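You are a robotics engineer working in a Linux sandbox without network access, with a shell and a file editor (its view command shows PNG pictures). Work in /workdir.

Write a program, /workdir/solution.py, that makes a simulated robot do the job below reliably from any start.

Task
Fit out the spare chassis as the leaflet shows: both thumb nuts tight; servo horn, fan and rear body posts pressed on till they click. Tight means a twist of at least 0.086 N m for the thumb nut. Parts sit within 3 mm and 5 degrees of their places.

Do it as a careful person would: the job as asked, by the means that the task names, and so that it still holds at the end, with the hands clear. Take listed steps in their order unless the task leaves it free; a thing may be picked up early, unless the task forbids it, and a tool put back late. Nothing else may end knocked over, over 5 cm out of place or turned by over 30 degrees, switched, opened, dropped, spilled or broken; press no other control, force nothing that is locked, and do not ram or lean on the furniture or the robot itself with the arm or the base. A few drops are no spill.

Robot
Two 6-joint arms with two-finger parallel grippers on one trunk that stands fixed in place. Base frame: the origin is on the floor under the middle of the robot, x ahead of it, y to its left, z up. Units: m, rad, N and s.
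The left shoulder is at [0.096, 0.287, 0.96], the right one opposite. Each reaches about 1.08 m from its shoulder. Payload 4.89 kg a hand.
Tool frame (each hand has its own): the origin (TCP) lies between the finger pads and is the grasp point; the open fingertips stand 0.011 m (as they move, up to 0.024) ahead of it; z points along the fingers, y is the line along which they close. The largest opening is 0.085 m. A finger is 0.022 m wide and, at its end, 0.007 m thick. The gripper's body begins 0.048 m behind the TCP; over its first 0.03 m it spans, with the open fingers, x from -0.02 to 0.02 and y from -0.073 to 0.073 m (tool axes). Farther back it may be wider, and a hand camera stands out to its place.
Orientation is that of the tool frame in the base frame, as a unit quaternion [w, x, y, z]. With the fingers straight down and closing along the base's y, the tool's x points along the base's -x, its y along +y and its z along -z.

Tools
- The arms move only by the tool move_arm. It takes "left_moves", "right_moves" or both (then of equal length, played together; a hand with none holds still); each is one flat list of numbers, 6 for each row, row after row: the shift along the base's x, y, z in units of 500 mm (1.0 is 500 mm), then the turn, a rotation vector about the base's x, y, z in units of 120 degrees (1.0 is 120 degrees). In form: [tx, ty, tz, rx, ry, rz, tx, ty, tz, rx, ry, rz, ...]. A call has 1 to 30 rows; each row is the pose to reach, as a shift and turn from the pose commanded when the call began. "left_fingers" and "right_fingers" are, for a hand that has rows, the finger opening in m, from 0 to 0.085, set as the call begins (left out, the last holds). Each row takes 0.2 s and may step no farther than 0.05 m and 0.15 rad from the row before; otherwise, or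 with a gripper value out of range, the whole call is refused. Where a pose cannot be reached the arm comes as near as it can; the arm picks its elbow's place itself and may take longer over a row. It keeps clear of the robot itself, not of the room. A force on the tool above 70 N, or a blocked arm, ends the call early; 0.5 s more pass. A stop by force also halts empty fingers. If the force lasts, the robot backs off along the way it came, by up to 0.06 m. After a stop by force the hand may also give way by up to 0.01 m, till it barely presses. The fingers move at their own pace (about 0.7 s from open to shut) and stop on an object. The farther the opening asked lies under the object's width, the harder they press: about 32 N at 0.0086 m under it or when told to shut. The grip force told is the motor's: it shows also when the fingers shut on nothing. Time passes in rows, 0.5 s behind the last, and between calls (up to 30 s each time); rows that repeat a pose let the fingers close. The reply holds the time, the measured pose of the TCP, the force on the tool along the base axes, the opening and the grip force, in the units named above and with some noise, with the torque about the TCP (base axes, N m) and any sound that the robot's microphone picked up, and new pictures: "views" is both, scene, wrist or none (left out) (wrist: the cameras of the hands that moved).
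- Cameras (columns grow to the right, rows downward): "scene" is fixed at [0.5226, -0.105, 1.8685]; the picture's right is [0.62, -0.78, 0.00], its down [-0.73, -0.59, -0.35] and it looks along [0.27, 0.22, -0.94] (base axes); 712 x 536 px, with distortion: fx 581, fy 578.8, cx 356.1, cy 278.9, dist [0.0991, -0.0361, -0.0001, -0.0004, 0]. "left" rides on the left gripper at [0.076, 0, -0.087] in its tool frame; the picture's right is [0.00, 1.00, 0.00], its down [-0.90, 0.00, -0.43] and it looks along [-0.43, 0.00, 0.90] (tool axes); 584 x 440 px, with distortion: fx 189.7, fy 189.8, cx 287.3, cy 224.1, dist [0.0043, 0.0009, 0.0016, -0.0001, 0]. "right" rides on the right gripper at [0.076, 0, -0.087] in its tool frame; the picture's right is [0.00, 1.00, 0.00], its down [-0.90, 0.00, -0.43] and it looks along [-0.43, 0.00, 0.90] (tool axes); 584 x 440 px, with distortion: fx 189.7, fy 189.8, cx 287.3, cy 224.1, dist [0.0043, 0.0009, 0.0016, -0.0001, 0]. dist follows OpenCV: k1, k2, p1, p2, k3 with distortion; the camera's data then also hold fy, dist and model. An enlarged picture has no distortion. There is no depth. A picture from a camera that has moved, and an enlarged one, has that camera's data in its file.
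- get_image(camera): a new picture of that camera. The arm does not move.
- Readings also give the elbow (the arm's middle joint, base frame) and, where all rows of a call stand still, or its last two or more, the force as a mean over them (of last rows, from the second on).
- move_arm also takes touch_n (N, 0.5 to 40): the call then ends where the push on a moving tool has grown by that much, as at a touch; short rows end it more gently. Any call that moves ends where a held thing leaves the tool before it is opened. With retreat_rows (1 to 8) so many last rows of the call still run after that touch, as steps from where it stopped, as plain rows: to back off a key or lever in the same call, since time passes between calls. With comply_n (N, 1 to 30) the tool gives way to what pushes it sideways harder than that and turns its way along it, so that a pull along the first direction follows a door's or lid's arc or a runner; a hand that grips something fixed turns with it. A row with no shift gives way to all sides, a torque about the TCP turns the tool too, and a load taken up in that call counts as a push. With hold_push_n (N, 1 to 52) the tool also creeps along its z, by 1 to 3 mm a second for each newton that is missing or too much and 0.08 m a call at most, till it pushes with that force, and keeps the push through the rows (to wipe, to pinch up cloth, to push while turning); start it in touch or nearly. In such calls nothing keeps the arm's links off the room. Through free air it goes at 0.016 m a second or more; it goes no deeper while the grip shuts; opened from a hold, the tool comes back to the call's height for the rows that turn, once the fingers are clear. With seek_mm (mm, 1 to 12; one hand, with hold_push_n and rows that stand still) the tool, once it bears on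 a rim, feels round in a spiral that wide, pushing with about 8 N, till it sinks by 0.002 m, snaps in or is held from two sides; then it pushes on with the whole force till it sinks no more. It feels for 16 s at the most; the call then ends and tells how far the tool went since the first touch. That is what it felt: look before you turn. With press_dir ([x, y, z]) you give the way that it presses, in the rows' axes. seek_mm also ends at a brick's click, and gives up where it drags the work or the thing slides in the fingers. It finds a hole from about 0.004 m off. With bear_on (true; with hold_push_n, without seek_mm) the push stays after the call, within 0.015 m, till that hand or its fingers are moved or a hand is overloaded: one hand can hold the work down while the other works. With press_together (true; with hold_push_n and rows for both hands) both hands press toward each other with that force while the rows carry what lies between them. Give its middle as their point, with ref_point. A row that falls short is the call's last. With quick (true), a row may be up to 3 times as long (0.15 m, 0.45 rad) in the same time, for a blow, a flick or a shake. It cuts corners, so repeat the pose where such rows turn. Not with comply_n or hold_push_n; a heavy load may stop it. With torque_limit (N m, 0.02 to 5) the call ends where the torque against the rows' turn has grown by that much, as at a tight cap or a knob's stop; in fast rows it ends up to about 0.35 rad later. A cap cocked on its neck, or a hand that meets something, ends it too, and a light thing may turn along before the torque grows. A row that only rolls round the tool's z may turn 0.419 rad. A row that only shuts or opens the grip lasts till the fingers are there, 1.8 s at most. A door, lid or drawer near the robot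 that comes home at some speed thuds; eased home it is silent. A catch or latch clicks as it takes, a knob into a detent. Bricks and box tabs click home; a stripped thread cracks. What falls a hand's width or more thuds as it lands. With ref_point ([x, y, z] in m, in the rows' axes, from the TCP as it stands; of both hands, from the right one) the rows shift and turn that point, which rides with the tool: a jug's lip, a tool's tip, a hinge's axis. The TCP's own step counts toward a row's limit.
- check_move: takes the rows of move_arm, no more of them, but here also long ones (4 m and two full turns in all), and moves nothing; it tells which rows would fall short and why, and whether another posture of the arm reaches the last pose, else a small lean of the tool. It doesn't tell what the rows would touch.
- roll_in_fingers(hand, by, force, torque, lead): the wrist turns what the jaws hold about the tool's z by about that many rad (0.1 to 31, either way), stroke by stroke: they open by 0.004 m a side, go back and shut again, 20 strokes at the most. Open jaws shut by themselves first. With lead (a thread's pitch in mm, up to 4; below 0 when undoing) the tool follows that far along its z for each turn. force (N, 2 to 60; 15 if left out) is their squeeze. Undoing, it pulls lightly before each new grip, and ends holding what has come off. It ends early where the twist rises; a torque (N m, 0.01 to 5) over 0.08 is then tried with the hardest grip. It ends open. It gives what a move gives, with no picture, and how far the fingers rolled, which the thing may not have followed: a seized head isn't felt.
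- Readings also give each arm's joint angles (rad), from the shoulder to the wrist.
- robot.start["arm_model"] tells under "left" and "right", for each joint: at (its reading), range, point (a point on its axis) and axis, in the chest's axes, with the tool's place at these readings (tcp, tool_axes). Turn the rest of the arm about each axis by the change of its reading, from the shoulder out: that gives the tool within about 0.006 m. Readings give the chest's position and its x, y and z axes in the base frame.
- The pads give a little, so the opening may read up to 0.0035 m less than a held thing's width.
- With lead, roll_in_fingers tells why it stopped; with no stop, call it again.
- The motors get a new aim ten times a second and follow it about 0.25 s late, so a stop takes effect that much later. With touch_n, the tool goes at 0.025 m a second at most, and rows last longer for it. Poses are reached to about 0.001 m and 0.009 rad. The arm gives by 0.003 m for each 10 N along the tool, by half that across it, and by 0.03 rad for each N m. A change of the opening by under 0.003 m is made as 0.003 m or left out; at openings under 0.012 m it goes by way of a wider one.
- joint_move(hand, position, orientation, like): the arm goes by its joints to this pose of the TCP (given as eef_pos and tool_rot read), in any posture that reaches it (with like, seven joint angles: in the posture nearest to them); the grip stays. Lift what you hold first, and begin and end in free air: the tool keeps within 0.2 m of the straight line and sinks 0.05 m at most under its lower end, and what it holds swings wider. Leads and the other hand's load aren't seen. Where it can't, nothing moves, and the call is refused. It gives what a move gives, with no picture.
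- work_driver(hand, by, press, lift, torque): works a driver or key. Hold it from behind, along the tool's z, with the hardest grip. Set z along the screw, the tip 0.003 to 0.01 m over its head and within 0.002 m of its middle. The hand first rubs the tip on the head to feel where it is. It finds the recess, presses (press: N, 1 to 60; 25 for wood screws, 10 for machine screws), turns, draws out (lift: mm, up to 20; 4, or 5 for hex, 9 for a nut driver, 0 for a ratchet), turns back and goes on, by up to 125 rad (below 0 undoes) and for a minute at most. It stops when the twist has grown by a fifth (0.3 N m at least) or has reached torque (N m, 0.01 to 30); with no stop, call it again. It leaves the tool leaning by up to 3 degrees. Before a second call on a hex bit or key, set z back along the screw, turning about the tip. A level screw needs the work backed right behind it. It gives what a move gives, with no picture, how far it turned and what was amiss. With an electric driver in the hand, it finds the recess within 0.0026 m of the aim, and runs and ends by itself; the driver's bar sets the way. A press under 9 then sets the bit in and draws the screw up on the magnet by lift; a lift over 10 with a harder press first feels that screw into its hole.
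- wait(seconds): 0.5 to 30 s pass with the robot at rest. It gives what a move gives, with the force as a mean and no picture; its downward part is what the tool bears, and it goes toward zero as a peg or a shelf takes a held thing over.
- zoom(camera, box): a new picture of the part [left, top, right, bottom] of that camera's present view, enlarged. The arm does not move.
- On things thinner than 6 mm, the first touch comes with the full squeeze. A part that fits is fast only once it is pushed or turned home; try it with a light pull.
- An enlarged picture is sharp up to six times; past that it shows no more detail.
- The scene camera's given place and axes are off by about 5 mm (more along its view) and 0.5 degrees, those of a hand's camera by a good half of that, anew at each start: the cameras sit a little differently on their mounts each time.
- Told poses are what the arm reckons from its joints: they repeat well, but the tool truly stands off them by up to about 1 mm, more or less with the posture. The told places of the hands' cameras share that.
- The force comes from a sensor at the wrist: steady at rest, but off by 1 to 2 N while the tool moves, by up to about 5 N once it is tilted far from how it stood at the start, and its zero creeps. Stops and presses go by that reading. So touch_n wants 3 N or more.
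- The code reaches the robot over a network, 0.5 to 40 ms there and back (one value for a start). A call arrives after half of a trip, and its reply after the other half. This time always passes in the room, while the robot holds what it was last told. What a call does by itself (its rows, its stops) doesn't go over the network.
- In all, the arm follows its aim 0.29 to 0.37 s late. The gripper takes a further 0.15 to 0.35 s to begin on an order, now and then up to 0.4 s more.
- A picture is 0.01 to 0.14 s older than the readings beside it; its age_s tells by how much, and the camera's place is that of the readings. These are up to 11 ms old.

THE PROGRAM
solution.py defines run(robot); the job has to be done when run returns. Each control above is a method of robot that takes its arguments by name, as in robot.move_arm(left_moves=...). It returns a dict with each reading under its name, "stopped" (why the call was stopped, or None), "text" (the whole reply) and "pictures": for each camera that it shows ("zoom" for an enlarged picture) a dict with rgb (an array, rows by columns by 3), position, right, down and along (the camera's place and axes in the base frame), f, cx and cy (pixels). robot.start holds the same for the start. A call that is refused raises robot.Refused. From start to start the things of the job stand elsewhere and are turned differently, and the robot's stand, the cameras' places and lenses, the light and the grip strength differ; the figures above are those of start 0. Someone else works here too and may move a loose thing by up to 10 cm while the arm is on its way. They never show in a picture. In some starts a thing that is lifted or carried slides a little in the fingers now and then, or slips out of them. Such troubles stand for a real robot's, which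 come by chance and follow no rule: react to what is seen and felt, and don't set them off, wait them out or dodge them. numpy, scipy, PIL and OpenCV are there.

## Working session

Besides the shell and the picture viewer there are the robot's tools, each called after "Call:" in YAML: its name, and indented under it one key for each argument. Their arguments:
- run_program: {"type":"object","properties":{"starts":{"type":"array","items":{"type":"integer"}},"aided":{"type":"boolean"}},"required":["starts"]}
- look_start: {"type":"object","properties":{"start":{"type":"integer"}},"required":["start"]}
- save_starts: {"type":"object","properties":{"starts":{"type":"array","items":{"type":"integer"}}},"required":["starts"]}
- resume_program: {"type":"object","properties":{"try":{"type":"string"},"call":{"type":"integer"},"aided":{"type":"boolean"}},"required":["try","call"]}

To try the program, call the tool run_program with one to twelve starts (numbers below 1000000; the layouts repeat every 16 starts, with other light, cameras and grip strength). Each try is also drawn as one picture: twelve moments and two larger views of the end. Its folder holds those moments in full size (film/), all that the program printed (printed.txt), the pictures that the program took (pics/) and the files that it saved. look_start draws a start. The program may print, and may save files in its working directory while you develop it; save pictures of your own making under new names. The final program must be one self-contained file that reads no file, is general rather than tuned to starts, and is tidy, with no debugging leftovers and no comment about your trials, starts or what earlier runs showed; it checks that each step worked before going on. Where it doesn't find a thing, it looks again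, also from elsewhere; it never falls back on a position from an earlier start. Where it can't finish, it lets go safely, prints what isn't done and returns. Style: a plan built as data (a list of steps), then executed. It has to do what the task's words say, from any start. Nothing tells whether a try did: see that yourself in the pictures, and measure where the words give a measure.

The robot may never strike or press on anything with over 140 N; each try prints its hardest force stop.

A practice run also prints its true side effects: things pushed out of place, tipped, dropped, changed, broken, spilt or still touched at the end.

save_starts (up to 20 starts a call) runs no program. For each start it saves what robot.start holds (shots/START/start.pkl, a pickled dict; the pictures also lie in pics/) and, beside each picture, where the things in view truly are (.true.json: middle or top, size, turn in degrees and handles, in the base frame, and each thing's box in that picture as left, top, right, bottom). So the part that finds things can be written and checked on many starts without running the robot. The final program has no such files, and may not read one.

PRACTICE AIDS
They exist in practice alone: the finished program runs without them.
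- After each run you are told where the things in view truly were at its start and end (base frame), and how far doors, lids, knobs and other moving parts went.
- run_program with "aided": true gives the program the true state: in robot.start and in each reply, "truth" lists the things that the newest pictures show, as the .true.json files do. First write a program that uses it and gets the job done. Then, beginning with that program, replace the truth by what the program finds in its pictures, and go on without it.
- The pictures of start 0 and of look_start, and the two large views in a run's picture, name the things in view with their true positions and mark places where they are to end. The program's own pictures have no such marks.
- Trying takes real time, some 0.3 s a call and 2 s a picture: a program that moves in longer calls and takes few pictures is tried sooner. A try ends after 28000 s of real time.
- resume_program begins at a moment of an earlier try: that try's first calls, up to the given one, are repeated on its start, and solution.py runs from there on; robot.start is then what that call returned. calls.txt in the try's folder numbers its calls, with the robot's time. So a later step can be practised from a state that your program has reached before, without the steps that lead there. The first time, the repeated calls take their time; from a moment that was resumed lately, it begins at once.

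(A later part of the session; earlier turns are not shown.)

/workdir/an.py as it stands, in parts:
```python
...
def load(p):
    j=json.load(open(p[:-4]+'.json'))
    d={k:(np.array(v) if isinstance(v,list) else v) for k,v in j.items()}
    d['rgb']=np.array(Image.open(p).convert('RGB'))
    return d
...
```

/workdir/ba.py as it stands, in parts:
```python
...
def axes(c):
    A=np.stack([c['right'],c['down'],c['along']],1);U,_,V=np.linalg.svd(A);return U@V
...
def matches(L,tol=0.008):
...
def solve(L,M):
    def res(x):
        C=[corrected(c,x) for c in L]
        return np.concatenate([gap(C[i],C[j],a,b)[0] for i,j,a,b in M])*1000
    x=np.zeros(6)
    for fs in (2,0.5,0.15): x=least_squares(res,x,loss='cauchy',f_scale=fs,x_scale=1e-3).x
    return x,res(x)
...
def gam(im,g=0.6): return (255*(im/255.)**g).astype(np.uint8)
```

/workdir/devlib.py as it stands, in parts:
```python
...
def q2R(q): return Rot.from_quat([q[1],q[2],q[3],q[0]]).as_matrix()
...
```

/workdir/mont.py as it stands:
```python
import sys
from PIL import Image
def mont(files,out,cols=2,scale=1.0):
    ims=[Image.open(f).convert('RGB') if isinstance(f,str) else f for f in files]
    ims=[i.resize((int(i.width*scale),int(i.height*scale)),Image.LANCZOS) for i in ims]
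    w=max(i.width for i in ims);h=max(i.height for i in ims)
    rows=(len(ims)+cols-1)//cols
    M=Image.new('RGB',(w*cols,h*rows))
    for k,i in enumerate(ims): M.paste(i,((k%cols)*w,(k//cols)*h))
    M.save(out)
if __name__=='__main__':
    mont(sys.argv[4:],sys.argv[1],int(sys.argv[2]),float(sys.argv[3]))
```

View /workdir/v/a.png

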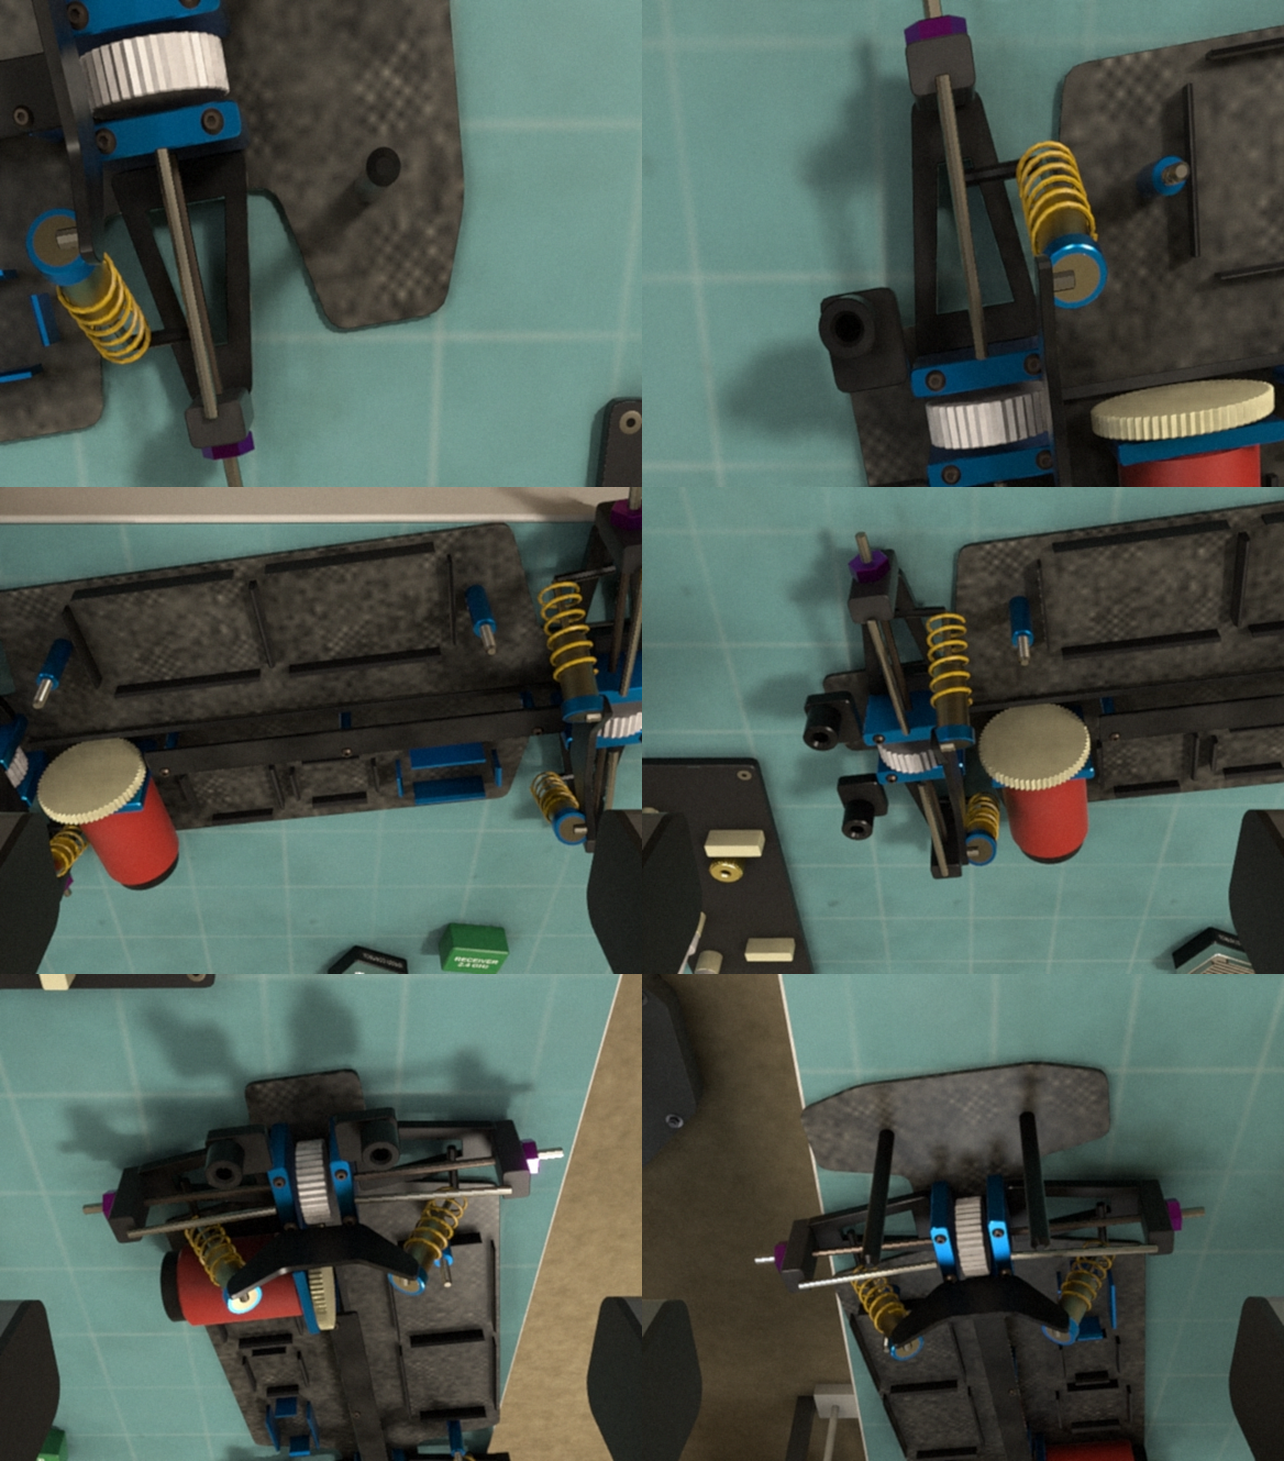

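View /workdir/v/leaf.png

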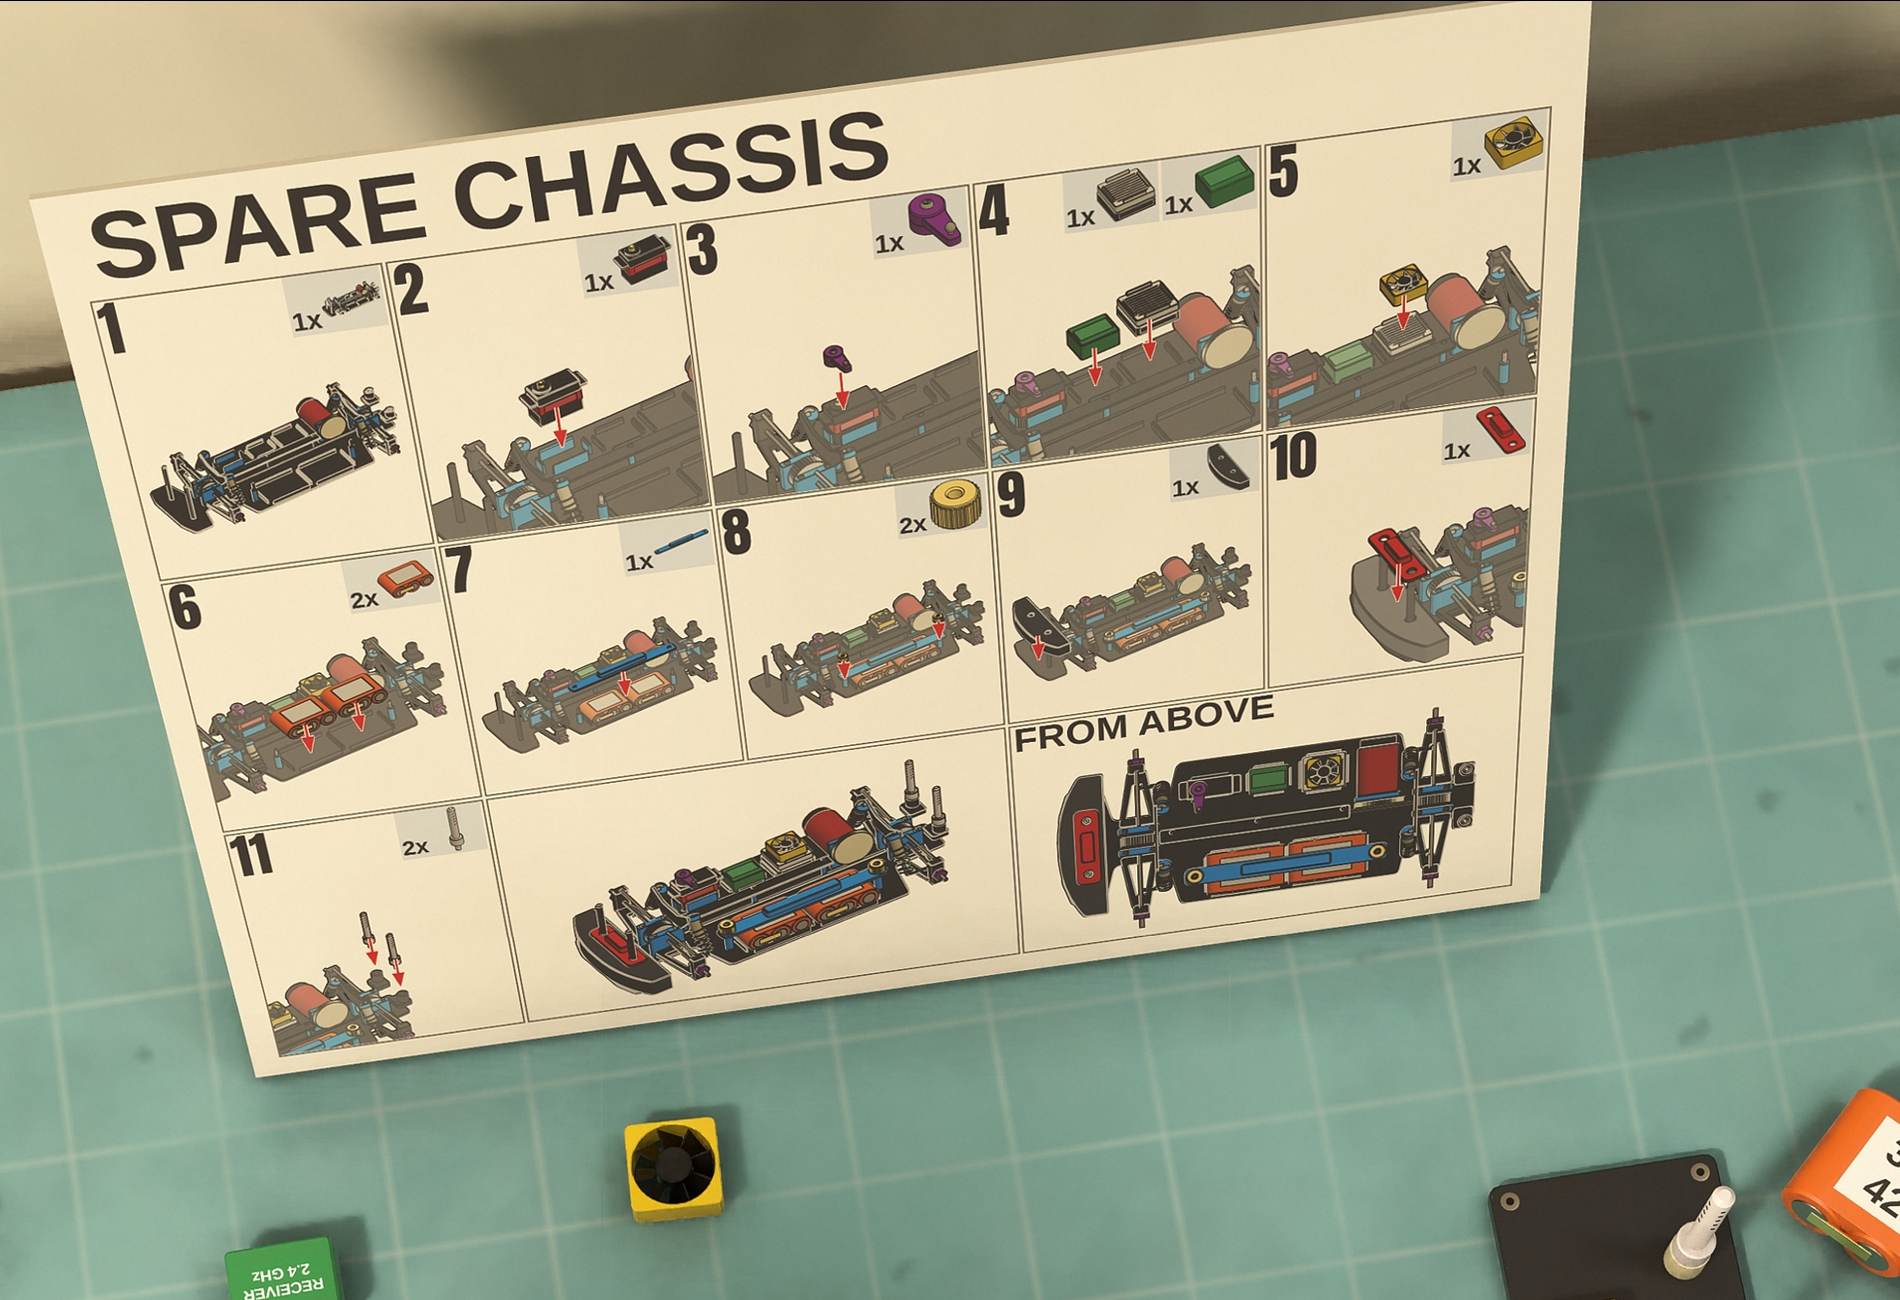

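```bash
cd /workdir && cat > t1.py <<'E'
from ba import *
from devlib import q2R
for run in ('runs/006_start6','runs/007_start11','runs/007_start3'):
  for hand in ('left','right'):
    L=[c for c in pickle.load(open(run+'/log.pkl','rb')) if c['hand']==hand and (run[7]=='6' or c['name']=='cal')]
    if len(L)<3: continue
    M=matches(L);x,r=solve(L,M);print(run,hand,len(L),'cam',np.median(abs(r)).round(3),np.mean(np.minimum(abs(r),1)).round(3),x[:3]*1000,np.degrees(x[3:]))
    K=[]
    for c in L:
        R=q2R(c['read'][hand+'_tool_rot']);p=np.array(c['read'][hand+'_eef_pos']);K.append((R,p,R.T@(c['position']-p),R.T@axes(c)))
    if run[7]=='6':
        for R,p,a,b in K[:8]: print(p,a*1000,b[:,2],(R@(a-[.0763,0,-.0867]))*1000)
        print(L[0]['read'],L[0]['position'],L[0]['along'])
    m=np.mean([k[2] for k in K],0);L2=[]
    for c,(R,p,a,b) in zip(L,K):
        d=dict(c);d['position']=p+R@m;L2.append(d)
    x,r=solve(L2,M);print('   tcp pos',np.median(abs(r)).round(3),np.mean(np.minimum(abs(r),1)).round(3))
E
python3 t1.py; cat start0/pics/000_left.json; python3 -c "
import pickle;s=pickle.load(open('shots/3/start.pkl','rb'));print({k:v for k,v in s.items() if k not in('pictures','text')})"
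```

```text
runs/006_start6 left 20 cam 0.172 0.254 [-0.3023 -1.9612  4.3028] [-0.1278  0.114   0.3199]
[0.6795 0.392  0.9292] [ 75.8266   0.     -86.7518] [-0.4291 -0.0026  0.9033] [0.4732 0.     0.0528]
[0.7577 0.4044 0.929 ] [ 75.526    0.3    -87.0512] [-0.4289 -0.003   0.9034] [0.7732 0.3    0.3528]
[0.694  0.2984 0.9289] [ 75.6266  -0.2734 -86.7511] [-0.4288 -0.0014  0.9034] [ 0.6732 -0.2732  0.0529]
[0.7726 0.3108 0.9292] [ 75.9266  -0.1    -86.752 ] [-0.4289 -0.0031  0.9033] [ 0.3732 -0.1     0.0528]
[0.7094 0.1995 0.9293] [ 75.6264   0.1264 -86.8519] [-0.429  -0.0014  0.9033] [0.6732 0.1268 0.1529]
[0.788 0.212 0.929] [ 75.6262  -0.2738 -86.9511] [-0.429  -0.0013  0.9033] [ 0.6732 -0.2732  0.2529]
[0.7239 0.1056 0.929 ] [ 75.7264  -0.2736 -86.8513] [-0.4287 -0.0014  0.9035] [ 0.5732 -0.2732  0.1529]
[0.8029 0.1184 0.9291] [ 75.726   -0.074  -87.0517] [-0.4288 -0.0016  0.9034] [ 0.5732 -0.0732  0.3529]
{'left_eef_pos': [0.6795, 0.392, 0.9292], 'left_tool_rot': [0.001, 0.0, 1.0, 0.0], 'left_wrist_force': [-0.1, 0.3, 0.4], 'left_mean force': [-0.13, 0.27, 0.26], 'left_moment': [-0.04, -0.02, 0.01], 'left_gripper_width': 0.0851, 'left_grasp_force': 0.0, 'left_joint angles': [-0.173, 0.382, 0.0, 1.676, 2.058, 1.571, -0.173], 'left_elbow': [0.2169, 0.44, 1.354]} [0.6035 0.392  1.0158] [ 0.4309 -0.0026 -0.9024]
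   tcp pos 0.148 0.237
runs/007_start11 left 7 cam 0.082 0.13 [ -1.4713 -23.6656  44.2202] [-0.0619  0.1424  0.2008]
   tcp pos 0.113 0.166
runs/007_start11 right 7 cam 0.15 0.194 [  0.8346   8.8497 -24.2572] [-0.0306  0.4567  0.1105]
   tcp pos 0.151 0.203
runs/007_start3 left 7 cam 0.094 0.144 [  1.5805 -15.0732  35.0657] [-0.1927 -0.0903 -0.1213]
   tcp pos 0.096 0.139
{"position": [0.5712, 0.4398, 1.181], "right": [-0.0, 1.0, -0.0012], "down": [0.9026, 0.0005, 0.4305], "along": [0.4305, -0.0012, -0.9026], "f": 189.7, "cx": 287.3, "cy": 224.1, "fy": 189.8, "dist": [0.0043, 0.0009, 0.0016, -0.0001, 0], "model": "radial", "age_s": 0.032}{'stopped': None, 't': 0.0, 'left_eef_pos': [0.5862, 0.2911, 1.0483], 'left_tool_rot': [-0.002, 0.001, 1.0, 0.0], 'left_wrist_force': [0.0, 0.0, 0.0], 'left_moment': [0.0, 0.0, 0.0], 'left_gripper_width': 0.0851, 'left_grasp_force': 0.1, 'left_joint angles': [-0.009, 0.106, 0.0, 1.702, 1.805, 1.571, -0.012], 'left_elbow': [0.1049, 0.413, 1.3828], 'right_eef_pos': [0.5438, -0.1363, 1.0803], 'right_tool_rot': [0.0, 0.0, 1.0, 0.001], 'right_wrist_force': [0.0, 0.0, 0.0], 'right_moment': [0.0, 0.0, 0.0], 'right_gripper_width': 0.0851, 'right_grasp_force': 0.1, 'right_joint angles': [0.29, 0.134, 0.0, 1.588, 1.723, 1.571, 0.29], 'right_elbow': [0.112, -0.397, 1.381], 'chest position': [0.0001, -0.0001, 0.96], 'chest axes': [[1.0, 0.0, 0.0], [0.0, 1.0, 0.0], [0.0, 0.0, 1.0]], 'arm_model': {'left': {'at': [-0.00942, 0.10577, 0.0, 1.7017, 1.80397, 1.57115, -0.01169], 'range': [[-2.96706, 2.96706], [-1.65806, 1.95477], [0.0, 0.0], [0.03491, 2.86234], [-1.15192, 4.76475], [-2.96706, 2.96706], [-3.05433, 3.05433]], 'point': [[0.06, 0.42, 0.0], [0.0613, 0.282, 0.0], [0.0613, 0.282, 0.0], [0.1049, 0.4134, 0.4226], [0.486, 0.417, 0.3307], [0.4872, 0.29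, 0.3307], [0.5868, 0.291, 0.2304]], 'axis': [[0.0, 0.0, -1.0], [-0.0094, 1.0, 0.0], [0.0, 0.0, 0.0], [-0.0094, 1.0, 0.0], [0.0094, -1.0, 0.0], [1.0, 0.0094, -0.0034], [0.0034, -0.0004, 1.0]], 'slides': [False, False, False, False, False, False, False], 'tcp': [0.5863, 0.291, 0.0884], 'tool_axes': [[-1.0, 0.0024, 0.0034], [0.0024, 1.0, 0.0004], [-0.0034, 0.0004, -1.0]]}, 'right': {'at': [0.28903, 0.13404, 0.0, 1.58773, 1.72264, 1.5701, 0.28972], 'range': [[-2.96706, 2.96706], [-1.65806, 1.95477], [0.0, 0.0], [0.03491, 2.86234], [-1.15192, 4.76475], [-2.96706, 2.96706], [-3.05433, 3.05433]], 'point': [[0.06, -0.42, 0.0], [0.0207, -0.2877, 0.0], [0.0207, -0.2877, 0.0], [0.1125, -0.3971, 0.4212], [0.4839, -0.2866, 0.3622], [0.4477, -0.1649, 0.3622], [0.5436, -0.1363, 0.2623]], 'axis': [[0.0, 0.0, 1.0], [-0.285, 0.9585, 0.0], [0.0, 0.0, 0.0], [-0.285, 0.9585, 0.0], [0.285, -0.9585, 0.0], [-0.9585, -0.285, -0.0009], [0.0007, 0.0009, -1.0]], 'slides': [False, False, False, False, False, False, False], 'tcp': [0.5437, -0.1362, 0.1203], 'tool_axes': [[-1.0, 0.0006, -0.0007], [0.0006, 1.0, 0.0009], [0.0007, 0.0009, -1.0]]}}}
```

```bash
cd /workdir && python3 -c "
from mont import mont
import pickle
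from ba import gam
from PIL import Image
L=pickle.load(open('runs/008_start4/log.pkl','rb'))
print([(c.get('name'),c.get('hand'),round(c['f'])) for c in L])
mont([Image.fromarray(gam(c['rgb'],.6)) for c in L],'v/a.png',4,.7)
"
python3 - <<'E'
import pickle,sys
sys.path.insert(0,'/workdir')
from mont import mont
from PIL import Image
from ba import gam
import os
os.chdir('/workdir')
ims=[]
for s in (11,3,14,10,12):
    L=pickle.load(open(f'runs/007_start{s}/log.pkl','rb'))
    seen={}
    for c in L:
        if c['name']=='cal': continue
        seen.setdefault(c['name'],[]).append(c)
    print(s,{k:len(v) for k,v in seen.items()})
    for k,v in seen.items():
        for c in v[:3:2]: ims.append(Image.fromarray(gam(c['rgb'],.8)))
mont(ims[:30],'v/b.png',6,.5)
E
```

```text
[('f', 'left', 572), ('f', 'left', 572), ('f', 'left', 759), ('f', 'left', 759), ('f', 'left', 759), ('hand0', 'right', 419), ('hand90', 'right', 419), ('hand90', 'right', 419), ('hand0', 'right', 419)]
11 {'steering servo': 5, 'foam bumper': 4, 'servo horn': 4, 'saddle pack': 4, 'battery strap': 3, 'thumb nut': 4, 'body post': 2}
3 {'speed control': 4}
14 {'bumper plate': 4}
10 {'radio receiver': 5}
12 {'cooling fan': 4}
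```

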